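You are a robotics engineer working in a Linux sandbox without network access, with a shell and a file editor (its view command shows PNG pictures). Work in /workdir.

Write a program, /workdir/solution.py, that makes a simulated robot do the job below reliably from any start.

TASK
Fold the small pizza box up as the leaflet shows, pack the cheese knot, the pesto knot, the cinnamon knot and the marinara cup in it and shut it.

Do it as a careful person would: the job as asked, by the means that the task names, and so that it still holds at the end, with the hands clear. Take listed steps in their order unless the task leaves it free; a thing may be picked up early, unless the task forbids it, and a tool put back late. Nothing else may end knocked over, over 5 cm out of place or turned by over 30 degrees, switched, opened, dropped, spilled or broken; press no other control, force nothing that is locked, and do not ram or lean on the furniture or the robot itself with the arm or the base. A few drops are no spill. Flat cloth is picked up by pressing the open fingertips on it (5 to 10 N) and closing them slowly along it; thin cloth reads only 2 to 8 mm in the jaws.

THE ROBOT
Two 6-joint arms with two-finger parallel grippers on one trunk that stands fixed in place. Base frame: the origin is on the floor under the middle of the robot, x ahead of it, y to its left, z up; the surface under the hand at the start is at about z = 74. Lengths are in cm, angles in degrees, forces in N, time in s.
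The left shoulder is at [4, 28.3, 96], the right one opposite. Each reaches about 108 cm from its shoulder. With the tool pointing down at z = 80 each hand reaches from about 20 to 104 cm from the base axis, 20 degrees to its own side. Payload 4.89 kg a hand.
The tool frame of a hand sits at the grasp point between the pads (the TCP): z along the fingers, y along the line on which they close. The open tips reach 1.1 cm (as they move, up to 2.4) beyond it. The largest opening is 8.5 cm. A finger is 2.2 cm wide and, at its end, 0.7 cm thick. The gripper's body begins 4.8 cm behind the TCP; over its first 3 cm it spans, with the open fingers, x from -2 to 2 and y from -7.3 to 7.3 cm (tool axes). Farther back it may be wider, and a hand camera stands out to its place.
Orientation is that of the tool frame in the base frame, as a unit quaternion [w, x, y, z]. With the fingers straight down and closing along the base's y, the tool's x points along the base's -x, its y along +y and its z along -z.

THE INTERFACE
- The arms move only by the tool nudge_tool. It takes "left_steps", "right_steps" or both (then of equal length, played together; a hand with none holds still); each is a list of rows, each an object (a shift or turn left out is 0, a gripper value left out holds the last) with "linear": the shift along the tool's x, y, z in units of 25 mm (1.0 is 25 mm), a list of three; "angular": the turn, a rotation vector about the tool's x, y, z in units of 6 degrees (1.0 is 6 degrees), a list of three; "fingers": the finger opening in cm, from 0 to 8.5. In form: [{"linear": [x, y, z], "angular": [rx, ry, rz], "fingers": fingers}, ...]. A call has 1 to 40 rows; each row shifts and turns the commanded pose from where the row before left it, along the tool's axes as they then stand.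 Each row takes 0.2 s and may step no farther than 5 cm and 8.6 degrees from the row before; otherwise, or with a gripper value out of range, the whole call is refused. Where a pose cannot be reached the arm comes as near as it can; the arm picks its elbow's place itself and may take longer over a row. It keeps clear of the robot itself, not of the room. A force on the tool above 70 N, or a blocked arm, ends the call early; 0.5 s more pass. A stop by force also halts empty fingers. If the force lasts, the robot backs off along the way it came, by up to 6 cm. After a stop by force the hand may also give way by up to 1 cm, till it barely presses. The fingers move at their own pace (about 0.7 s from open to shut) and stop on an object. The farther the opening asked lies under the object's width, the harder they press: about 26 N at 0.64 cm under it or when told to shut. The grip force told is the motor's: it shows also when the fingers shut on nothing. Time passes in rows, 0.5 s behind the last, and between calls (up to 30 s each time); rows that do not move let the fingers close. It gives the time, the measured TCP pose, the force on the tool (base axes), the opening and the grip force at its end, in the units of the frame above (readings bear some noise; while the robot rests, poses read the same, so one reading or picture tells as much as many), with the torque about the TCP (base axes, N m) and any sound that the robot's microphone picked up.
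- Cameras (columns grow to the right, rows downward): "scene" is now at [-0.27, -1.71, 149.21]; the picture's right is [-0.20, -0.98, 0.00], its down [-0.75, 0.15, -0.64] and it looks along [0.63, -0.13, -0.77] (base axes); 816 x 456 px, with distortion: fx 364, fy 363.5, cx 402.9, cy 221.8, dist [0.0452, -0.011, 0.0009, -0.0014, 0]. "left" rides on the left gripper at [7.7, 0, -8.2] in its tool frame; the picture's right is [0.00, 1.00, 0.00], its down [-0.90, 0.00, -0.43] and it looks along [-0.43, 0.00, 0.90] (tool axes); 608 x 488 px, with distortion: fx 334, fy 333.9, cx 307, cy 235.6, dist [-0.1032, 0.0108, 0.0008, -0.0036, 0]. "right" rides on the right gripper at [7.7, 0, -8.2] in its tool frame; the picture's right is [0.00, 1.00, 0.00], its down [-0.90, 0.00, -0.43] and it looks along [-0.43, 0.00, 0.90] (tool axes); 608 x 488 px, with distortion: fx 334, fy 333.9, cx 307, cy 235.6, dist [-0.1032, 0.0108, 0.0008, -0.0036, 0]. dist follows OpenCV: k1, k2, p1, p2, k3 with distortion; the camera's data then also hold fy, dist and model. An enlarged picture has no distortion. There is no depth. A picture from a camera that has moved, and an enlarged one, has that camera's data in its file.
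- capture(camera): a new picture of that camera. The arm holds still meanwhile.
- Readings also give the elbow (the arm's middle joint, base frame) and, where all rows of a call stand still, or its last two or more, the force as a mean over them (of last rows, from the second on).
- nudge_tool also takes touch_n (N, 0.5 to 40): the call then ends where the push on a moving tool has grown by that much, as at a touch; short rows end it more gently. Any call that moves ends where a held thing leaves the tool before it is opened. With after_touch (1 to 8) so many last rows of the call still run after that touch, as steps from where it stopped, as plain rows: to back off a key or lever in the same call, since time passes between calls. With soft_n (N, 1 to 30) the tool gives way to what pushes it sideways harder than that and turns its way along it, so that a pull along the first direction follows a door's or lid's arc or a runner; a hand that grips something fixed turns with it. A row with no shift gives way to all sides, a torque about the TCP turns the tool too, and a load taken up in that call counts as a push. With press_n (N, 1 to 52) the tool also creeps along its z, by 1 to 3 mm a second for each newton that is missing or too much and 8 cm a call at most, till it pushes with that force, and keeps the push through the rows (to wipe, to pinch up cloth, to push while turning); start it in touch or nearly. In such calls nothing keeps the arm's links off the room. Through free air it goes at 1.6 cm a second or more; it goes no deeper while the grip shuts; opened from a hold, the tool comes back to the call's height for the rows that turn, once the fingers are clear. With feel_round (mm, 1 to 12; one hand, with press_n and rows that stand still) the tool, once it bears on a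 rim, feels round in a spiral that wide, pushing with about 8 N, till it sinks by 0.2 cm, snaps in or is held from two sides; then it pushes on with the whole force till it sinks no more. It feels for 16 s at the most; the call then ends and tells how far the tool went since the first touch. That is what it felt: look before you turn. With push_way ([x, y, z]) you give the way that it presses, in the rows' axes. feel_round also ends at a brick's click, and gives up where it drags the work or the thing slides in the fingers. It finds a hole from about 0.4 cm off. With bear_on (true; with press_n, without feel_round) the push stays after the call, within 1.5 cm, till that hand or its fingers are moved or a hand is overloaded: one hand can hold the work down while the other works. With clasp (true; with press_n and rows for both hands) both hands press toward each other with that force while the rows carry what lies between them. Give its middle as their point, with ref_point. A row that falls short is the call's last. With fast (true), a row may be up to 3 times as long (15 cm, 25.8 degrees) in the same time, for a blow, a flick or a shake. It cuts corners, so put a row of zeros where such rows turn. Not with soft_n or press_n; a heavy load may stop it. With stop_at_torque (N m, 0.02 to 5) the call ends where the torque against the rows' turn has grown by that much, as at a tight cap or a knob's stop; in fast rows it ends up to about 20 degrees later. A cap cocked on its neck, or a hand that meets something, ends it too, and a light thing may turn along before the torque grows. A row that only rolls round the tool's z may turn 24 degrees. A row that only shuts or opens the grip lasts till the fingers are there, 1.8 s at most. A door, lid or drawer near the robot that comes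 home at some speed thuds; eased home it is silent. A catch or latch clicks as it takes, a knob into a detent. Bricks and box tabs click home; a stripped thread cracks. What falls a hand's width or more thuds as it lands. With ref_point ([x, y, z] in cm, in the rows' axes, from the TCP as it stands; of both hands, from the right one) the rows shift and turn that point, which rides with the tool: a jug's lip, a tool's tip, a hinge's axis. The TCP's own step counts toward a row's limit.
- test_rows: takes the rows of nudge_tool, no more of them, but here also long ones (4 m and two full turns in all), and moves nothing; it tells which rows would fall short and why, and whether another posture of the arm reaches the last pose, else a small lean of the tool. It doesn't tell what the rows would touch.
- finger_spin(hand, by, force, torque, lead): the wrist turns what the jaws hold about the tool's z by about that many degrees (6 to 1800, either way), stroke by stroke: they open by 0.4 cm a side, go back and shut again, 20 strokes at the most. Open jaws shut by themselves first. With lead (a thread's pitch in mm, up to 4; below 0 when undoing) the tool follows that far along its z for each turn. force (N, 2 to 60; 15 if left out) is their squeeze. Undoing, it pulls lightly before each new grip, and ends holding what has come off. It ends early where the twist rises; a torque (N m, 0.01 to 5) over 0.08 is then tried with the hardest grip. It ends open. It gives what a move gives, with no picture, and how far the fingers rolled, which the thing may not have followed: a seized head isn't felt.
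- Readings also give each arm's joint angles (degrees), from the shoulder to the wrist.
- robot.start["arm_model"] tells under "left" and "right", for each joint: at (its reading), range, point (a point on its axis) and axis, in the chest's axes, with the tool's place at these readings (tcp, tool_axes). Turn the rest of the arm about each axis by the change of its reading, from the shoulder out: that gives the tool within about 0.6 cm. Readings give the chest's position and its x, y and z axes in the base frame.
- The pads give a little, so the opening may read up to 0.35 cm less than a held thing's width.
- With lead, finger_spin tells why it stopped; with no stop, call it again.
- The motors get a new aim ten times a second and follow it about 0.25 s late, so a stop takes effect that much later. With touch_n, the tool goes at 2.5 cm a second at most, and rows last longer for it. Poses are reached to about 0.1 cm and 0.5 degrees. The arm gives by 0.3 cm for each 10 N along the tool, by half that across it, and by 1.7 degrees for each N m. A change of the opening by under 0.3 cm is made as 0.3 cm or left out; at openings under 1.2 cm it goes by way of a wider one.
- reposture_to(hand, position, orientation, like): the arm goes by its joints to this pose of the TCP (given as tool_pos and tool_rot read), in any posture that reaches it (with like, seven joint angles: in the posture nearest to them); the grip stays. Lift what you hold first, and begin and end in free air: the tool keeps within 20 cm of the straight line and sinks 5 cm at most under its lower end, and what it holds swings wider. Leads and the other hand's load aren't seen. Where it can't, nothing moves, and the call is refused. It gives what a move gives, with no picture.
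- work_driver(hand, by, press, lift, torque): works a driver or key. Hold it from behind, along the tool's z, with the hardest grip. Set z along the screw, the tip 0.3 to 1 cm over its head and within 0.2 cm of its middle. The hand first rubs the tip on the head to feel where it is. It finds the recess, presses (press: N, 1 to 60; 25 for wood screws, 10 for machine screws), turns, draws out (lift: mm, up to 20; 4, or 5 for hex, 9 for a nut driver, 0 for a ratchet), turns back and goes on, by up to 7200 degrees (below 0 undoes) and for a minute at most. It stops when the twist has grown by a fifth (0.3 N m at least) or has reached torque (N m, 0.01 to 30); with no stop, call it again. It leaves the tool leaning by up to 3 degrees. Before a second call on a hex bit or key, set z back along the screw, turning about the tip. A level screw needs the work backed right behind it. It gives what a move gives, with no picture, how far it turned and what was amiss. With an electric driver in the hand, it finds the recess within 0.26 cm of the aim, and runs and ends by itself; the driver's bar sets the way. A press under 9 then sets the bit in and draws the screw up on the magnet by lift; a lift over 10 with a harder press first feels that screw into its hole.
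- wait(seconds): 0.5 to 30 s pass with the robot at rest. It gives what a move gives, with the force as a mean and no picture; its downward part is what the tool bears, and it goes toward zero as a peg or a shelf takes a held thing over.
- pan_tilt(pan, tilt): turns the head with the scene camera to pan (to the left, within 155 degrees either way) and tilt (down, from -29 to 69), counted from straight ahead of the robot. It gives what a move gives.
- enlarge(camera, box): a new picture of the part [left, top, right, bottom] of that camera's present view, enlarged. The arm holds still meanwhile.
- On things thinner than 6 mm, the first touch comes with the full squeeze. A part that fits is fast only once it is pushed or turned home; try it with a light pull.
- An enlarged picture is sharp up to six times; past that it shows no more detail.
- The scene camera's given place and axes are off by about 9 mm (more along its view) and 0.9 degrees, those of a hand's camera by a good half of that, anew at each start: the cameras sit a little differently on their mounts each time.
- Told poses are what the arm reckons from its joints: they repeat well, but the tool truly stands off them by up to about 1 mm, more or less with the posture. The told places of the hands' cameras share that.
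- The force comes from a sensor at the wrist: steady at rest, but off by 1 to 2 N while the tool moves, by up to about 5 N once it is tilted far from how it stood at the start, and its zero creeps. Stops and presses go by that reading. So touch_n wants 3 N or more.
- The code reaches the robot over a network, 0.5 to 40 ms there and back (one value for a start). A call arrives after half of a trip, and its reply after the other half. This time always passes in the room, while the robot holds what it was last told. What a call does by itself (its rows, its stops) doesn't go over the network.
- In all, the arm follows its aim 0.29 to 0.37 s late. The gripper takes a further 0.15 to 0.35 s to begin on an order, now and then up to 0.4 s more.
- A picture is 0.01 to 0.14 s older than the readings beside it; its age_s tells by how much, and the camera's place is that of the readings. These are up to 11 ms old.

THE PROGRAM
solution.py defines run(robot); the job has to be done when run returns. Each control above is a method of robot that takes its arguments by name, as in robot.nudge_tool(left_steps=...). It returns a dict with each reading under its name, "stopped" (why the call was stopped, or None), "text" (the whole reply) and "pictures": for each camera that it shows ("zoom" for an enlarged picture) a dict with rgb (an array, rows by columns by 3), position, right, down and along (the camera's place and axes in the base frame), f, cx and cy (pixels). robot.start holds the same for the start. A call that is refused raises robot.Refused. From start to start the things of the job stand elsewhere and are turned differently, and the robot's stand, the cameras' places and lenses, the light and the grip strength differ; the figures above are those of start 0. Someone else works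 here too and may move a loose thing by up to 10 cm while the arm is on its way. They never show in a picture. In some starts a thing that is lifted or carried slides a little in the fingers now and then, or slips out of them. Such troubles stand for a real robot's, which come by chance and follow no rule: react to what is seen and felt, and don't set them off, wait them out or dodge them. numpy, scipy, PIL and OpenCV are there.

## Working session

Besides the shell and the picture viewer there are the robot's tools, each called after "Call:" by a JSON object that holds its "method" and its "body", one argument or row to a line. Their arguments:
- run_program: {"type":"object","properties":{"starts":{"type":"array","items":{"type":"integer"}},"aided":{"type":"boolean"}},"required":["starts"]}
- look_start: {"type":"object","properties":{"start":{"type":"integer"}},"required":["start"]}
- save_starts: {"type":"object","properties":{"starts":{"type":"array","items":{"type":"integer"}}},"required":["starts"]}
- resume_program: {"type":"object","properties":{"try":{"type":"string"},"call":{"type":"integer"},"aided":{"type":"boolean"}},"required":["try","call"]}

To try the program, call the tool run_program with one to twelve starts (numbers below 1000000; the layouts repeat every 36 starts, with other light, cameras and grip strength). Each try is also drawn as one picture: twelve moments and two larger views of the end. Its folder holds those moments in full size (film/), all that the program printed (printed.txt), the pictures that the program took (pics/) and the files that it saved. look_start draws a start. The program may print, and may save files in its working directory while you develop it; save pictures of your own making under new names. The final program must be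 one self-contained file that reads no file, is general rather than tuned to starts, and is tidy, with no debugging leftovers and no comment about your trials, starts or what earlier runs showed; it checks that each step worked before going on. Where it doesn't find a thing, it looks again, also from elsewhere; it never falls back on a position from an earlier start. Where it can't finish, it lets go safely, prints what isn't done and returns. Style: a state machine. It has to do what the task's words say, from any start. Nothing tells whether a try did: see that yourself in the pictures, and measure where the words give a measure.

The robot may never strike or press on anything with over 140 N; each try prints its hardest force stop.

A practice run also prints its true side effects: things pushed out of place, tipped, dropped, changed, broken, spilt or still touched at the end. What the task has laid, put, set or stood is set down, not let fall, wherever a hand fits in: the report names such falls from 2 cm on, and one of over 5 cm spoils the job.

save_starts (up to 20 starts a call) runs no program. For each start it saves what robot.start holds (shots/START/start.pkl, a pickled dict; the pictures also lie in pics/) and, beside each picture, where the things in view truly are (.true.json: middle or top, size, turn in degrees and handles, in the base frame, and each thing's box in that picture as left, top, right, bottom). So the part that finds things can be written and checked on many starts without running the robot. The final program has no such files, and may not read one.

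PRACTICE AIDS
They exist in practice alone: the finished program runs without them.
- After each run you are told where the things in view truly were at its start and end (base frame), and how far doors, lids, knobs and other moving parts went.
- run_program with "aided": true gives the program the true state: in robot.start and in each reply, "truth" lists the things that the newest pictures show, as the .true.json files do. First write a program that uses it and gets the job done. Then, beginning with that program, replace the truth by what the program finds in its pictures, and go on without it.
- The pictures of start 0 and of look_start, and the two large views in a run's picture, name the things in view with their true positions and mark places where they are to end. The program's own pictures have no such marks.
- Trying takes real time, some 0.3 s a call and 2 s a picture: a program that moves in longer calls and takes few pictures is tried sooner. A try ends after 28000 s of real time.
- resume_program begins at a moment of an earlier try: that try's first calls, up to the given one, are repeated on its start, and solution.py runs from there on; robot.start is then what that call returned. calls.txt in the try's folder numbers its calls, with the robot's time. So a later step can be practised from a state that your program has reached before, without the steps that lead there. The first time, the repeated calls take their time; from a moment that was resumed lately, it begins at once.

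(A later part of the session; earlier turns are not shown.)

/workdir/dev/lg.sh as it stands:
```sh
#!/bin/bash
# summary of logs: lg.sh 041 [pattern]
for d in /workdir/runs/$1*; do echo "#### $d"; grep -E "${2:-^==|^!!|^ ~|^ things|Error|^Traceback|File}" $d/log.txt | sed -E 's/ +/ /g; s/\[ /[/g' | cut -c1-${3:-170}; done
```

Call:
{"method": "run_program", "body": {
  "starts": [0,4,13,30,29,2],
  "aided": true
}}

```text
start 0: the program ran to its end; ended at 1046 s after 440 calls; force stops 0; side effects: none; picture: runs/044_start0/film.png
truly, at the start (base frame, cm): small pizza box middle [78.5, -23.0, 74.1], turned -136.0 degrees; cheese knot middle [51.6, 12.8, 75.7], turned -92.0 degrees; small pizza box inside top [78.6, -23.1, 74.3], turned -136.0 degrees; pesto knot middle [51.3, 4.4, 75.7], turned -42.0 degrees; cinnamon knot middle [60.0, 12.6, 75.7], turned 8.0 degrees; marinara cup middle [59.7, 4.2, 75.7], turned -92.0 degrees; small pizza box right front ear middle [61.6, -22.2, 74.1], turned to -0.0 degrees (shut 90.0, open 0.0); order tray middle [55.6, 8.5, 74.6], turned -92.0 degrees; small pizza box inner wall middle [66.1, -10.0, 74.1], turned to 0.0 degrees (shut 90.0, open 0.0); small pizza box wall top middle [68.1, -12.1, 74.1], turned to -0.0 degrees (shut 90.0, open 0.0); small pizza box front wall middle [70.1, -14.1, 74.1], turned to -0.0 degrees (shut 90.0, open 0.0); small pizza box right side middle [70.0, -31.1, 74.1], turned to 0.0 degrees (shut 90.0, open 0.0); small pizza box left front ear middle [78.5, -6.1, 74.1], turned to -0.0 degrees (shut 90.0, open 0.0)
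truly, at the end (base frame, cm): small pizza box middle [78.3, -19.8, 74.1], turned -175.0 degrees; cheese knot middle [75.2, -23.6, 75.6], turned -64.0 degrees; small pizza box inside top [78.3, -20.0, 74.3], turned -175.0 degrees; pesto knot middle [82.0, -23.2, 75.6], turned -13.0 degrees; cinnamon knot middle [74.7, -16.9, 75.6], turned 38.0 degrees; marinara cup middle [81.4, -16.3, 75.6], turned -49.0 degrees; small pizza box wall top middle [77.5, -10.5, 79.3], turned to 87.1 degrees (shut 90.0, open 0.0); small pizza box front wall middle [77.5, -10.2, 76.7], turned to 89.4 degrees (shut 90.0, open 0.0); small pizza box lid flap middle [77.6, -11.3, 77.2], turned to 87.7 degrees (shut 90.0, open 0.0); small pizza box inner wall middle [77.5, -10.9, 76.8], turned to 92.1 degrees (shut 90.0, open 0.0); small pizza box lid middle [78.3, -20.5, 79.3], turned to 92.1 degrees (shut 90.0, open 0.0); small pizza box right lid wing middle [69.7, -20.9, 77.2], turned to 91.4 degrees (shut 90.0, open 0.0); small pizza box right side middle [69.1, -20.6, 76.7], turned to 89.7 degrees (shut 90.0, open 0.0); small pizza box right back ear middle [72.7, -29.5, 76.7], turned to 92.6 degrees (shut 90.0, open 0.0); small pizza box left lid wing middle [86.9, -19.5, 77.2], turned to 91.2 degrees (shut 90.0, open 0.0); small pizza box back wall middle [79.0, -29.6, 76.7], turned to 87.9 degrees (shut 90.0, open 0.0)
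truly, parts that move: small pizza box right front ear turns from 90 (shut) to 0 (open) degrees: -0 at the start, -62.5 to 162.6 on the way, 89.6 at the end; small pizza box inner wall turns from 90 (shut) to 0 (open) degrees: 0 at the start, 0 to 109.1 on the way, 92.1 at the end; small pizza box wall top turns from 90 (shut) to 0 (open) degrees: -0 at the start, -0 to 97.1 on the way, 87.1 at the end; small pizza box front wall turns from 90 (shut) to 0 (open) degrees: -0 at the start, -0 to 90.6 on the way, 89.4 at the end; small pizza box right side turns from 90 (shut) to 0 (open) degrees: 0 at the start, 0 to 156 on the way, 89.7 at the end; small pizza box left front ear turns from 90 (shut) to 0 (open) degrees: -0 at the start, -63.5 to 163.8 on the way, 89.6 at the end; small pizza box left side turns from 90 (shut) to 0 (open) degrees: 0 at the start, 0 to 156.4 on the way, 89.6 at the end; small pizza box back wall turns from 90 (shut) to 0 (open) degrees: -0 at the start, -1.8 to 90.6 on the way, 87.9 at the end

start 4: the program ran to its end; ended at 479 s after 244 calls; force stops 0; side effects: none; picture: runs/044_start4/film.png
truly, at the start (base frame, cm): small pizza box middle [79.4, -19.2, 74.1], turned 178.0 degrees; cheese knot middle [72.0, 12.1, 75.7], turned 6.0 degrees; small pizza box inside top [79.4, -19.4, 74.3], turned 178.0 degrees; pesto knot middle [80.4, 12.9, 75.7], turned 56.0 degrees; cinnamon knot middle [71.2, 20.5, 75.7], turned 106.0 degrees; marinara cup middle [79.6, 21.3, 75.7], turned 6.0 degrees; small pizza box right side middle [67.7, -18.8, 74.1], turned to 0.0 degrees (shut 90.0, open 0.0); small pizza box right back ear middle [67.3, -31.0, 74.1], turned to 0.0 degrees (shut 90.0, open 0.0); small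 pizza box right front ear middle [68.1, -6.6, 74.1], turned to -0.0 degrees (shut 90.0, open 0.0); small pizza box back wall middle [79.0, -31.4, 74.1], turned to -0.0 degrees (shut 90.0, open 0.0); small pizza box front wall middle [79.8, -7.0, 74.1], turned to -0.0 degrees (shut 90.0, open 0.0); small pizza box wall top middle [79.8, -4.1, 74.1], turned to -0.0 degrees (shut 90.0, open 0.0); small pizza box right lid wing middle [67.9, -43.1, 74.1], turned to 0.0 degrees (shut 90.0, open 0.0); order tray middle [75.8, 16.7, 74.6], turned 6.0 degrees; small pizza box inner wall middle [79.9, -1.3, 74.1], turned to -0.0 degrees (shut 90.0, open 0.0); small pizza box left side middle [91.1, -19.6, 74.1], turned to 0.0 degrees (shut 90.0, open 0.0)
truly, at the end (base frame, cm): small pizza box middle [73.7, -33.0, 74.2], turned 60.0 degrees; small pizza box inside top [73.6, -32.9, 74.4], turned 60.0 degrees; small pizza box right back ear middle [68.9, -17.9, 76.8], turned to -30.9 degrees (shut 90.0, open 0.0); small pizza box right side middle [78.3, -25.1, 76.8], turned to 88.9 degrees (shut 90.0, open 0.0); small pizza box lid flap middle [43.3, -15.3, 73.9], turned to 0.0 degrees (shut 90.0, open 0.0); small pizza box left lid wing middle [47.4, -30.1, 74.0], turned to 0.1 degrees (shut 90.0, open 0.0); small pizza box lid middle [53.0, -21.0, 74.1], turned to -0.7 degrees (shut 90.0, open 0.0); small pizza box back wall middle [63.1, -26.9, 74.2], turned to -0.0 degrees (shut 90.0, open 0.0); small pizza box right lid wing middle [58.1, -11.6, 74.2], turned to 0.2 degrees (shut 90.0, open 0.0); small pizza box left back ear middle [58.2, -36.4, 76.7], turned to -34.2 degrees (shut 90.0, open 0.0); small pizza box right front ear middle [89.3, -29.7, 76.8], turned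 to -30.9 degrees (shut 90.0, open 0.0); small pizza box left side middle [69.1, -40.9, 76.7], turned to 90.1 degrees (shut 90.0, open 0.0); small pizza box front wall middle [84.3, -39.2, 74.2], turned to 0.0 degrees (shut 90.0, open 0.0); small pizza box left front ear middle [78.6, -43.1, 76.7], turned to 91.1 degrees (shut 90.0, open 0.0); small pizza box wall top middle [86.8, -40.6, 74.2], turned to 0.0 degrees (shut 90.0, open 0.0); small pizza box inner wall middle [89.2, -42.0, 74.2], turned to 0.0 degrees (shut 90.0, open 0.0)
truly, parts that move: small pizza box right side turns from 90 (shut) to 0 (open) degrees: 0 at the start, 0 to 156 on the way, 88.9 at the end; small pizza box right back ear turns from 90 (shut) to 0 (open) degrees: 0 at the start, -62.4 to 0.1 on the way, -30.9 at the end; small pizza box right front ear turns from 90 (shut) to 0 (open) degrees: -0 at the start, -62.4 to 0.1 on the way, -30.9 at the end; small pizza box back wall turns from 90 (shut) to 0 (open) degrees: -0 at the start, -2.9 to 0.3 on the way, -0 at the end; small pizza box front wall turns from 90 (shut) to 0 (open) degrees: -0 at the start, -0 to 0.2 on the way, 0 at the end; small pizza box wall top turns from 90 (shut) to 0 (open) degrees: -0 at the start, -0 to -0 on the way, 0 at the end; small pizza box right lid wing turns from 90 (shut) to 0 (open) degrees: 0 at the start, 0 to 0.2 on the way, 0.2 at the end; small pizza box inner wall turns from 90 (shut) to 0 (open) degrees: -0 at the start, -0 to -0 on the way, 0 at the end

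start 13: the program ran to its end; ended at 1062 s after 463 calls; force stops 0; side effects: none; picture: runs/044_start13/film.png
truly, at the start (base frame, cm): small pizza box middle [72.6, -3.1, 74.1], turned -162.0 degrees; cheese knot middle [60.9, 28.3, 75.7], turned 111.0 degrees; small pizza box inside top [72.7, -3.3, 74.3], turned -162.0 degrees; pesto knot middle [57.9, 36.1, 75.7], turned 161.0 degrees; cinnamon knot middle [53.1, 25.3, 75.7], turned -149.0 degrees; marinara cup middle [50.0, 33.1, 75.7], turned 111.0 degrees; small pizza box right side middle [61.5, -6.7, 74.1], turned to 0.0 degrees (shut 90.0, open 0.0); order tray middle [55.5, 30.7, 74.6], turned 111.0 degrees; small pizza box right front ear middle [57.8, 5.0, 74.1], turned to -0.0 degrees (shut 90.0, open 0.0); small pizza box right back ear middle [65.2, -18.3, 74.1], turned to 0.0 degrees (shut 90.0, open 0.0); small pizza box front wall middle [68.9, 8.5, 74.1], turned to -0.0 degrees (shut 90.0, open 0.0); small pizza box wall top middle [68.1, 11.3, 74.1], turned to -0.0 degrees (shut 90.0, open 0.0); small pizza box back wall middle [76.3, -14.8, 74.1], turned to -0.0 degrees (shut 90.0, open 0.0); small pizza box inner wall middle [67.2, 14.0, 74.1], turned to 0.0 degrees (shut 90.0, open 0.0); small pizza box right lid wing middle [69.8, -29.5, 74.1], turned to 0.0 degrees (shut 90.0, open 0.0); small pizza box left side middle [83.8, 0.4, 74.1], turned to -0.0 degrees (shut 90.0, open 0.0)
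truly, at the end (base frame, cm): small pizza box lid middle [72.8, 0.8, 79.3], turned to 92.2 degrees (shut 90.0, open 0.0); small pizza box right lid wing middle [64.2, 1.4, 77.3], turned to 90.7 degrees (shut 90.0, open 0.0); small pizza box wall top middle [73.2, 10.8, 79.3], turned to 89.0 degrees (shut 90.0, open 0.0); small pizza box right side middle [63.7, 1.8, 76.7], turned to 90.2 degrees (shut 90.0, open 0.0); small pizza box lid flap middle [73.2, 10.0, 77.2], turned to 87.5 degrees (shut 90.0, open 0.0); small pizza box back wall middle [72.5, -8.3, 76.7], turned to 87.7 degrees (shut 90.0, open 0.0); small pizza box inner wall middle [73.2, 10.4, 76.8], turned to 90.2 degrees (shut 90.0, open 0.0); small pizza box front wall middle [73.2, 11.2, 76.7], turned to 89.4 degrees (shut 90.0, open 0.0); small pizza box left lid wing middle [81.5, 0.8, 77.3], turned to 89.7 degrees (shut 90.0, open 0.0); small pizza box left side middle [82.0, 1.1, 76.7], turned to 90.2 degrees (shut 90.0, open 0.0); order tray middle [55.5, 30.7, 74.6], turned 111.0 degrees; box leaflet middle [98.3, 26.1, 87.3], turned -53.0 degrees
truly, parts that move: small pizza box right side turns from 90 (shut) to 0 (open) degrees: 0 at the start, 0 to 156.8 on the way, 90.2 at the end; small pizza box right front ear turns from 90 (shut) to 0 (open) degrees: -0 at the start, -65.1 to 164.2 on the way, 89.6 at the end; small pizza box right back ear turns from 90 (shut) to 0 (open) degrees: 0 at the start, -65.1 to 163.1 on the way, 91.2 at the end; small pizza box front wall turns from 90 (shut) to 0 (open) degrees: -0 at the start, -0 to 90.5 on the way, 89.4 at the end; small pizza box wall top turns from 90 (shut) to 0 (open) degrees: -0 at the start, -0 to 97.6 on the way, 89 at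 the end; small pizza box back wall turns from 90 (shut) to 0 (open) degrees: -0 at the start, -0.3 to 90.5 on the way, 87.7 at the end; small pizza box inner wall turns from 90 (shut) to 0 (open) degrees: 0 at the start, 0 to 108.9 on the way, 90.2 at the end; small pizza box right lid wing turns from 90 (shut) to 0 (open) degrees: 0 at the start, 0 to 156.6 on the way, 90.7 at the end

start 30: the program ran to its end; ended at 1100 s after 475 calls; force stops 0; side effects: none; picture: runs/044_start30/film.png
truly, at the start (base frame, cm): small pizza box middle [44.9, -64.5, 74.1], turned -171.0 degrees; cheese knot middle [41.7, -21.6, 75.7], turned 33.0 degrees; small pizza box inside top [44.9, -64.7, 74.3], turned -171.0 degrees; pesto knot middle [48.8, -17.0, 75.7], turned 83.0 degrees; cinnamon knot middle [37.1, -14.5, 75.7], turned 133.0 degrees; marinara cup middle [44.2, -10.0, 75.7], turned 33.0 degrees; order tray middle [42.9, -15.8, 74.6], turned 33.0 degrees; small pizza box inner wall middle [42.1, -46.8, 74.1], turned to -0.0 degrees (shut 90.0, open 0.0); small pizza box wall top middle [42.5, -49.6, 74.1], turned to -0.0 degrees (shut 90.0, open 0.0); small pizza box front wall middle [43.0, -52.4, 74.1], turned to -0.0 degrees (shut 90.0, open 0.0); small pizza box right front ear middle [31.4, -54.2, 74.1], turned to -0.0 degrees (shut 90.0, open 0.0); small pizza box left front ear middle [54.5, -50.6, 74.1], turned to -0.0 degrees (shut 90.0, open 0.0); small pizza box right side middle [33.3, -66.3, 74.1], turned to 0.0 degrees (shut 90.0, open 0.0); small pizza box left side middle [56.5, -62.7, 74.1], turned to 0.0 degrees (shut 90.0, open 0.0); box leaflet middle [77.1, -52.2, 87.3], turned -103.0 degrees; small pizza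 box back wall middle [46.8, -76.6, 74.1], turned to -0.0 degrees (shut 90.0, open 0.0)
truly, at the end (base frame, cm): small pizza box middle [40.8, -43.0, 74.1], turned -170.0 degrees; cheese knot middle [38.2, -47.4, 75.6], turned 31.0 degrees; small pizza box inside top [40.9, -43.2, 74.3], turned -170.0 degrees; pesto knot middle [45.1, -46.1, 75.6], turned 85.0 degrees; cinnamon knot middle [37.0, -40.4, 75.6], turned 132.0 degrees; marinara cup middle [43.4, -39.2, 75.6], turned 34.0 degrees; small pizza box wall top middle [39.2, -33.8, 79.3], turned to 89.8 degrees (shut 90.0, open 0.0); small pizza box front wall middle [39.1, -33.5, 76.7], turned to 89.4 degrees (shut 90.0, open 0.0); small pizza box inner wall middle [39.3, -34.2, 76.7], turned to 89.4 degrees (shut 90.0, open 0.0); small pizza box lid flap middle [39.3, -34.6, 76.5], turned to 85.7 degrees (shut 90.0, open 0.0); small pizza box lid middle [40.9, -43.7, 78.9], turned to 94.1 degrees (shut 90.0, open 0.0); order tray middle [43.0, -15.8, 74.6], turned 33.0 degrees; small pizza box left lid wing middle [49.5, -41.9, 76.9], turned to 89.9 degrees (shut 90.0, open 0.0); small pizza box left side middle [49.8, -41.4, 76.7], turned to 91.0 degrees (shut 90.0, open 0.0); small pizza box left back ear middle [48.6, -51.0, 76.6], turned to 92.0 degrees (shut 90.0, open 0.0); small pizza box back wall middle [42.5, -52.6, 76.7], turned to 87.9 degrees (shut 90.0, open 0.0)
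truly, parts that move: small pizza box inner wall turns from 90 (shut) to 0 (open) degrees: -0 at the start, -0 to 106.6 on the way, 89.4 at the end; small pizza box wall top turns from 90 (shut) to 0 (open) degrees: -0 at the start, -0 to 97.7 on the way, 89.8 at the end; small pizza box front wall turns from 90 (shut) to 0 (open) degrees: -0 at the start, -0.3 to 90.6 on the way, 89.4 at the end; small pizza box right front ear turns from 90 (shut) to 0 (open) degrees: -0 at the start, -74.9 to 164.9 on the way, 89.6 at the end; small pizza box left front ear turns from 90 (shut) to 0 (open) degrees: -0 at the start, -69.8 to 162.3 on the way, 89.6 at the end; small pizza box right side turns from 90 (shut) to 0 (open) degrees: 0 at the start, 0 to 159.9 on the way, 90.4 at the end; small pizza box left side turns from 90 (shut) to 0 (open) degrees: 0 at the start, 0 to 158.3 on the way, 91 at the end; small pizza box back wall turns from 90 (shut) to 0 (open) degrees: -0 at the start, -2.1 to 90.5 on the way, 87.9 at the end

start 29: the program ran to its end; ended at 859 s after 393 calls; force stops 0; side effects: none; picture: runs/044_start29/film.png
truly, at the start (base frame, cm): small pizza box middle [86.1, -20.6, 74.1], turned 43.0 degrees; cheese knot middle [37.8, 20.0, 75.7], turned -51.0 degrees; small pizza box inside top [86.0, -20.5, 74.3], turned 43.0 degrees; pesto knot middle [43.1, 13.5, 75.7], turned -1.0 degrees; cinnamon knot middle [44.4, 25.3, 75.7], turned 49.0 degrees; marinara cup middle [49.6, 18.8, 75.7], turned -51.0 degrees; order tray middle [43.7, 19.4, 74.6], turned -51.0 degrees; small pizza box lid flap middle [62.1, 5.1, 74.1], turned to 0.0 degrees (shut 90.0, open 0.0); small pizza box left lid wing middle [61.7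, -10.2, 74.1], turned to 0.0 degrees (shut 90.0, open 0.0); small pizza box left back ear middle [69.3, -19.7, 74.1], turned to 0.0 degrees (shut 90.0, open 0.0); small pizza box right lid wing middle [77.4, 4.4, 74.1], turned to 0.0 degrees (shut 90.0, open 0.0); small pizza box lid middle [69.8, -3.1, 74.1], turned to 0.0 degrees (shut 90.0, open 0.0); box leaflet middle [94.9, 14.5, 87.3], turned -36.0 degrees; small pizza box back wall middle [77.8, -11.7, 74.1], turned to -0.0 degrees (shut 90.0, open 0.0); small pizza box left side middle [77.5, -28.6, 74.1], turned to 0.0 degrees (shut 90.0, open 0.0)
truly, at the end (base frame, cm): small pizza box middle [76.8, -18.7, 74.2], turned 42.0 degrees; cheese knot middle [37.8, 20.0, 75.7], turned -51.0 degrees; small pizza box inside top [76.7, -18.6, 74.3], turned 42.0 degrees; pesto knot middle [43.1, 13.5, 75.7], turned -1.0 degrees; cinnamon knot middle [44.4, 25.3, 75.7], turned 49.0 degrees; marinara cup middle [49.6, 18.8, 75.7], turned -51.0 degrees; small pizza box right side middle [83.6, -12.6, 76.7], turned to 90.4 degrees (shut 90.0, open 0.0); small pizza box right back ear middle [75.3, -7.6, 76.7], turned to 90.9 degrees (shut 90.0, open 0.0); small pizza box right front ear middle [87.7, -21.6, 76.7], turned to 88.7 degrees (shut 90.0, open 0.0); small pizza box left back ear middle [66.0, -16.1, 76.7], turned to 94.8 degrees (shut 90.0, open 0.0); small pizza box inner wall middle [86.1, -29.1, 79.0], turned to 26.4 degrees (shut 90.0, open 0.0); small pizza box left side middle [70.0, -24.8, 76.7], turned to 90.7 degrees (shut 90.0, open 0.0); small pizza box back wall middle [68.6, -9.6, 74.1], turned to -0.0 degrees (shut 90.0, open 0.0); small pizza box left front ear middle [78.4, -29.9, 76.7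], turned to 88.8 degrees (shut 90.0, open 0.0); small pizza box front wall middle [84.8, -27.7, 75.0], turned to 20.3 degrees (shut 90.0, open 0.0); small pizza box wall top middle [86.4, -29.6, 76.3], turned to 57.7 degrees (shut 90.0, open 0.0)
truly, parts that move: small pizza box lid flap turns from 90 (shut) to 0 (open) degrees: 0 at the start, 0 to 0 on the way, 0 at the end; small pizza box left lid wing turns from 90 (shut) to 0 (open) degrees: 0 at the start, 0 to 0 on the way, 0 at the end; small pizza box left back ear turns from 90 (shut) to 0 (open) degrees: 0 at the start, -68.9 to 168.4 on the way, 94.8 at the end; small pizza box right lid wing turns from 90 (shut) to 0 (open) degrees: 0 at the start, 0 to 0 on the way, 0 at the end; small pizza box lid turns from 90 (shut) to 0 (open) degrees: 0 at the start, -0.1 to 0.1 on the way, 0 at the end; small pizza box back wall turns from 90 (shut) to 0 (open) degrees: -0 at the start, -0.1 to 3.2 on the way, -0 at the end; small pizza box left side turns from 90 (shut) to 0 (open) degrees: 0 at the start, 0 to 158 on the way, 90.7 at the end; small pizza box right back ear turns from 90 (shut) to 0 (open) degrees: 0 at the start, -68.7 to 161.8 on the way, 90.9 at the end

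start 2: the program ran to its end; ended at 644 s after 277 calls; force stops 0; side effects: none; picture: runs/044_start2/film.png
truly, at the start (base frame, cm): small pizza box middle [48.3, -68.1, 74.1], turned -137.0 degrees; cheese knot middle [53.9, -9.1, 75.7], turned -138.0 degrees; small pizza box inside top [48.4, -68.2, 74.3], turned -137.0 degrees; pesto knot middle [47.7, -14.8, 75.7], turned -88.0 degrees; cinnamon knot middle [59.5, -15.4, 75.7], turned -38.0 degrees; marinara cup middle [53.3, -21.0, 75.7], turned -138.0 degrees; small pizza box front wall middle [40.0, -59.2, 74.1], turned to -0.0 degrees (shut 90.0, open 0.0); small pizza box wall top middle [38.0, -57.0, 74.1], turned to -0.0 degrees (shut 90.0, open 0.0); order tray middle [53.6, -15.1, 74.6], turned -138.0 degrees; small pizza box inner wall middle [36.1, -55.0, 74.1], turned to -0.0 degrees (shut 90.0, open 0.0); small pizza box left front ear middle [48.5, -51.2, 74.1], turned to -0.0 degrees (shut 90.0, open 0.0); small pizza box right front ear middle [31.4, -67.1, 74.1], turned to -0.0 degrees (shut 90.0, open 0.0); small pizza box left side middle [56.9, -60.2, 74.1], turned to 0.0 degrees (shut 90.0, open 0.0); small pizza box right side middle [39.7, -76.1, 74.1], turned to 0.0 degrees (shut 90.0, open 0.0); small pizza box back wall middle [56.6, -77.1, 74.1], turned to -0.0 degrees (shut 90.0, open 0.0); small pizza box left back ear middle [65.2, -69.1, 74.1], turned to 0.0 degrees (shut 90.0, open 0.0)
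truly, at the end (base frame, cm): small pizza box middle [47.5, -63.0, 74.2], turned 25.0 degrees; cheese knot middle [53.9, -9.1, 75.7], turned -138.0 degrees; small pizza box inside top [47.4, -62.9, 74.3], turned 25.0 degrees; pesto knot middle [47.7, -14.8, 75.7], turned -88.0 degrees; cinnamon knot middle [59.5, -15.4, 75.7], turned -38.0 degrees; marinara cup middle [53.3, -21.0, 75.7], turned -138.0 degrees; small pizza box lid flap middle [33.4, -32.3, 76.1], turned to 69.2 degrees (shut 90.0, open 0.0); small pizza box lid middle [37.5, -41.3, 74.1], turned to 0.0 degrees (shut 90.0, open 0.0); small pizza box left lid wing middle [27.6, -45.4, 74.2], turned to 0.2 degrees (shut 90.0, open 0.0); small pizza box right lid wing middle [45.2, -37.4, 76.2], turned to 92.7 degrees (shut 90.0, open 0.0); small pizza box left back ear middle [38.0, -57.3, 76.6], turned to 93.2 degrees (shut 90.0, open 0.0); small pizza box back wall middle [42.4, -51.9, 74.2], turned to -0.0 degrees (shut 90.0, open 0.0); small pizza box right back ear middle [49.3, -52.0, 76.6], turned to 90.2 degrees (shut 90.0, open 0.0); small pizza box left side middle [39.2, -66.8, 76.7], turned to 91.4 degrees (shut 90.0, open 0.0); small pizza box right side middle [55.7, -59.3, 76.7], turned to 91.3 degrees (shut 90.0, open 0.0); small pizza box wall top middle [51.4, -71.5, 79.3], turned to 87.7 degrees (shut 90.0, open 0.0)
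truly, parts that move: small pizza box front wall turns from 90 (shut) to 0 (open) degrees: -0 at the start, -0 to 90.6 on the way, 89.5 at the end; small pizza box wall top turns from 90 (shut) to 0 (open) degrees: -0 at the start, -0 to 97.6 on the way, 87.7 at the end; small pizza box inner wall turns from 90 (shut) to 0 (open) degrees: -0 at the start, -0 to 108 on the way, 91.5 at the end; small pizza box left front ear turns from 90 (shut) to 0 (open) degrees: -0 at the start, -71.1 to 165.2 on the way, 89.6 at the end; small pizza box right front ear turns from 90 (shut) to 0 (open) degrees: -0 at the start, -69.9 to 165.3 on the way, 89.6 at the end; small pizza box left side turns from 90 (shut) to 0 (open) degrees: 0 at the start, 0 to 158.6 on the way, 91.4 at the end; small pizza box right side turns from 90 (shut) to 0 (open) degrees: 0 at the start, 0 to 158.3 on the way, 91.3 at the end; small pizza box back wall turns from 90 (shut) to 0 (open) degrees: -0 at the start, -2.1 to 0.1 on the way, -0 at the end
```

```bash
cd /workdir && for s in 0 13; do dev/lg.sh 044_start$s '^==|^!!|^ ~|^ things|Error' 130; done
```

```text
#### /workdir/runs/044_start0
 ~ [26] survey err [0.11 0.06 -0.32] 
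 things {'CK': array([-0.05, -0.29]), 'PK': array([0.02, -0.15]), 'MC': array([0.01, -0.31])}
== [25] t=50.9 fold_panel right side box [78.46 -23.12 -136.32]
 ~ [30] locate err [-0.11 -0.02 -0.48] 
 ~ [34] locate err [0.08 -0.03 -0.31] 
 ~ [53] inspect err [0.15 0.06 0.05] RS 91/89
 ~ judge right side ok
== [52] t=112.9 fold_panel left side box [78.74 -22.55 -132.95]
 ~ [57] locate err [-0.06 0.14 -0.28] 
 ~ [61] locate err [0.17 0.19 0.06] 
 ~ [77] inspect err [0.09 0.1 0.33] LS 97/89
 ~ judge left side ok
== [76] t=174.3 fold_ear right back ear box [78.21 -22.33 -133.67]
 ~ [81] locate err [0.01 0.04 0.22] 
 ~ [85] locate err [0.15 -0.1 0.51] 
 ~ [96] inspect err [0.09 0.05 0.5 ] RBE 94/94
 ~ judge right back ear ok
== [95] t=225.9 slide_box box [78.17 -22.09 -133.5 ]
 ~ [98] locate err [0.16 0.12 0.28] 
 ~ [106] inspect err [-0.18 -0.16 -0.24] 
== [105] t=266.1 fold_ear left front ear box [78.2 -37.24 -313.24]
 ~ [110] locate err [-0.03 0.03 -0.51] 
 ~ [114] locate err [-0.15 -0.29 -0.11] 
 ~ [124] inspect err [-0.16 -0.37 -0.21] LFE 110/92
 ~ judge left front ear ok
== [123] t=313.7 fold_ear left back ear box [78.57 -36.96 -312.21]
 ~ [128] locate err [-0.15 0.11 -0.26] 
 ~ [132] locate err [-0.26 0.07 -0.22] 
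 ~ [142] inspect err [-0.14 -0.33 -0.15] LBE 75/92
 ~ judge left back ear ok
== [141] t=357.8 fold_ear right front ear box [78.65 -36.92 -312.15]
 ~ [146] locate err [-0.07 -0.04 0.06] 
 ~ [150] locate err [-0.06 -0.43 0.02] 
 ~ [160] inspect err [-0.16 -0.36 -0.19] RFE 110/92
 ~ judge right front ear ok
== [159] t=404.2 roll_front front box [78.36 -37.27 -313.19]
 ~ [164] locate err [-0.06 -0.32 -0.79] 
 ~ [168] locate err [-0.24 -0.29 -0.29] 
 ~ [201] locate err [-0.28 -0.38 -0.23] 
 ~ [211] inspect err [-0.24 -0.21 -0.21] 
 ~ judge front ok
== [210] t=508.7 fold_panel flap box [78.59 -37.51 -313.21]
 ~ [215] locate err [-0.12 0.02 -0.44] 
 ~ [219] locate err [0.11 0. -0.28] 
 ~ [236] inspect err [-0.22 -0.23 0.33] FLAP 70/70
 ~ judge flap ok
== [235] t=565.5 fold_panel right wing box [79.22 -37.72 -312.67]
 ~ [240] locate err [-0.07 -0.21 0.52] 
 ~ [244] locate err [-0.11 -0.25 0.32] 
 ~ [262] inspect err [-0.18 -0.25 -0.27] RW 105/92
 ~ judge right wing ok
== [261] t=624.5 slide_box box [78.56 -38.7 -314.27]
 ~ [264] locate err [-0.16 -0.17 -0.25] 
 ~ [272] inspect err [-0.07 0.01 -0.35] 
== [271] t=652.7 fold_panel left wing box [84.45 -11.85 -214.35]
 ~ [276] locate err [-0.13 -0.05 -0.45] 
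 ~ [280] locate err [-0.15 -0.01 -0.43] 
 ~ [297] inspect err [-0.17 0.15 0.31] LW 92/91
 ~ judge left wing ok
== [296] t=710.8 lift_lid lift box [84.55 -11.92 -215.69]
 ~ [301] locate err [-0.08 -0.16 0.32] 
 ~ [305] locate err [-0.1 0.22 0.19] 
 ~ [316] inspect err [-0.09 0.1 0.41] BW 10/13 LID 3/-1
 ~ judge lift ok
== [315] t=755.6 raise_lid raise box [84.51 -11.83 -215.59]
 ~ [320] locate err [0.03 -0.24 0.61] 
 ~ [324] locate err [-0.05 0. 0.66] 
 ~ [333] inspect err [-0.18 0.06 -0.5 ] BW 27/29 LID 2/-1
 ~ judge raise ok
== [332] t=809.1 pack cheese knot box [84.51 -11.66 -215.5 ]
 ~ [355] inspect err [-0.06 0.07 -0.37] 
 ~ judge cheese knot ok
== [354] t=852.2 pack pesto knot box [84.41 -11.59 -215.37]
 ~ [376] inspect err [-0.07 0.08 -0.35] 
 ~ judge pesto knot ok
== [375] t=897.3 pack cinnamon knot box [84.41 -11.61 -215.35]
 ~ [393] inspect err [-0.06 0.1 -0.35] 
 ~ judge cinnamon knot ok
== [392] t=934.6 pack marinara cup box [84.39 -11.61 -215.35]
 ~ [409] inspect err [-0.02 0.24 -0.33] 
 ~ judge marinara cup ok
== [408] t=970.9 slide_box box [84.28 -11.7 -215.33]
 ~ [411] locate err [-0.13 0.18 -0.34] 
 ~ [418] inspect err [-0.05 0.17 -0.21] 
== [417] t=992.1 shut shut box [78.27 -20.57 -175.21]
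 ~ [422] locate err [-0.14 0.14 -0.32] 
 ~ [426] locate err [0.07 0.19 0.14] 
 ~ [440] inspect err [0.03 0.66 -0.37] BW 102/88 LID 73/92
 ~ judge shut ok
== END t=1045.9 calls 440 cpu 18 [78.3 -19.8 -175. ] FW=89 WT=87 IW=92 LID=92 FLAP=88 RS=90 RW=91 RFE=90 RBE=93 LFE=90
#### /workdir/runs/044_start13
 ~ [26] survey err [0.01 -0. -0.52] 
 things {'CK': array([-0.06, -0.11]), 'PK': array([0.03, -0.08]), 'MC': array([0.11, -0.03])}
== [25] t=46.4 slide_box box [72.59 -3.1 -162.52]
 ~ [28] locate err [-0.11 -0.22 -0.7 ] 
 ~ [37] inspect err [0.06 -0.05 0.17] 
== [36] t=71.8 fold_panel right side box [77.83 -0.57 -162.83]
 ~ [41] locate err [0.07 0.02 0.21] 
 ~ [45] locate err [0.06 -0.02 0.24] 
 ~ [64] inspect err [0.08 -0.11 0.47] RS 91/89
 ~ judge right side ok
== [63] t=134.0 slide_box box [78.39 -0.23 -159.53]
 ~ [66] locate err [0.04 -0.11 0.33] 
 ~ [74] inspect err [0.03 -0.02 -0.48] 
== [73] t=161.7 fold_panel left side box [66.36 -3.3 -159.48]
 ~ [78] locate err [-0.01 -0.07 -0.51] 
 ~ [82] locate err [-0.03 -0.12 -0.53] 
 ~ [99] inspect err [0.04 -0.11 -0.41] LS 90/89
 ~ judge left side ok
== [98] t=222.9 fold_ear left back ear box [66.02 -3.31 -158.41]
 ~ [103] locate err [-0.01 0.06 -0.42] 
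 ~ [107] locate err [-0.02 -0.09 -0.42] 
 ~ [118] inspect err [0.05 -0.03 -0.44] LBE 94/92
 ~ judge left back ear ok
== [117] t=268.8 fold_ear right front ear box [65.94 -3.29 -158.44]
 ~ [122] locate err [-0. -0.06 -0.26] 
 ~ [126] locate err [0.12 -0.1 -0.22] 
 ~ [137] inspect err [0. -0.08 -0.5 ] RFE 110/93
 ~ judge right front ear ok
== [136] t=315.3 fold_ear right back ear box [66.17 -3.33 -158.5 ]
 ~ [141] locate err [0.05 -0.1 -0.42] 
 ~ [145] locate err [0.02 -0.01 -0.45] 
 ~ [156] inspect err [0.03 -0.14 -0.38] RBE 70/92
 ~ judge right back ear ok
== [155] t=356.9 fold_ear left front ear box [66.32 -3.29 -158.38]
 ~ [160] locate err [-0.07 -0.1 -0.38] 
 ~ [164] locate err [-0.08 -0.13 -0.34] 
 ~ [175] inspect err [0.05 -0.07 -0.23] LFE 110/91
 ~ judge left front ear ok
== [174] t=403.1 roll_front front box [66.33 -3.45 -158.23]
 ~ [179] locate err [-0.05 -0.23 -0.12] 
 ~ [183] locate err [-0.05 -0.24 -0.19] 
 ~ [215] locate err [0.38 -0.21 -0.42] 
 ~ [225] inspect err [0.06 -0.02 -0.21] 
 ~ judge front ok
== [224] t=501.1 slide_box box [66.54 -3.3 -158.21]
 ~ [228] locate err [-0.29 0.01 -1. ] 
 ~ [236] inspect err [-0.11 -0.07 -0.65] 
== [235] t=535.2 fold_panel right wing box [90.61 -6.33 -298.65]
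 ~ [240] locate err [-0.16 -0.15 -0.66] 
 ~ [244] locate err [-0.18 0.08 -0.62] 
 ~ [261] inspect err [-0.09 -0.08 -0.08] RW 92/91
 ~ judge right wing ok
== [260] t=596.8 fold_panel flap box [90.23 -7.42 -300.08]
 ~ [265] locate err [-0.11 -0.15 -0.19] 
 ~ [269] locate err [-0.15 -0.11 -0.1 ] 
 ~ [286] inspect err [-0.11 -0.14 0.01] FLAP 68/69
 ~ judge flap ok
== [285] t=654.3 fold_panel left wing box [90.46 -7.86 -299.99]
 ~ [290] locate err [-0.11 -0.04 0.05] 
 ~ [294] locate err [-0.09 -0.21 0.04] 
 ~ [312] inspect err [-0.12 -0.16 0.1 ] LW 91/90
 ~ judge left wing ok
== [311] t=710.1 slide_box box [90.37 -8.08 -301.9 ]
 ~ [315] locate err [-0.27 -0.06 0.17] 
 ~ [324] inspect err [0.01 0.04 -0.21] 
== [323] t=746.3 lift_lid lift box [72.49 0.76 -182.21]
 ~ [328] locate err [-0.13 0.02 -0.37] 
 ~ [332] locate err [-0.06 0.01 -0.44] 
 ~ [342] inspect err [0.08 -0.08 -0.15] BW 9/13 LID 3/-1
 ~ judge lift ok
== [341] t=786.8 raise_lid raise box [72.62 0.88 -182.15]
 ~ [346] locate err [-0.04 -0.03 -0.23] 
 ~ [350] locate err [-0.07 -0.04 -0.14] 
 ~ [359] inspect err [0.06 -0.06 0.01] BW 27/29 LID 2/-1
 ~ judge raise ok
== [358] t=835.2 pack cheese knot box [72.74 0.86 -181.99]
 ~ [382] inspect err [0.08 -0.14 -0.05] 
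 ~ judge cheese knot ok
== [381] t=884.4 pack pesto knot box [72.73 0.94 -182.05]
 ~ [407] inspect err [0.08 -0.14 -0.06] 
 ~ judge pesto knot ok
== [406] t=935.1 pack cinnamon knot box [72.72 0.94 -182.06]
 ~ [424] inspect err [0.1 -0.13 -0.03] 
 ~ judge cinnamon knot ok
== [423] t=972.1 pack marinara cup box [72.71 0.93 -182.03]
 ~ [440] inspect err [0.12 -0.11 0. ] 
 ~ judge marinara cup ok
== [439] t=1004.4 shut shut box [72.68 0.92 -182. ]
 ~ [444] locate err [0.07 0.08 0.26] 
 ~ [448] locate err [0.1 -0.12 0.49] 
 ~ [463] inspect err [0.27 1.16 -0.22] BW 101/88 LID 89/92
 ~ judge shut ok
== END t=1061.9 calls 463 cpu 21 [72.9 1.5 178. ] FW=89 WT=89 IW=90 BW=88 LID=92 FLAP=88 RS=90 RW=91 RFE=90 RBE=91
```

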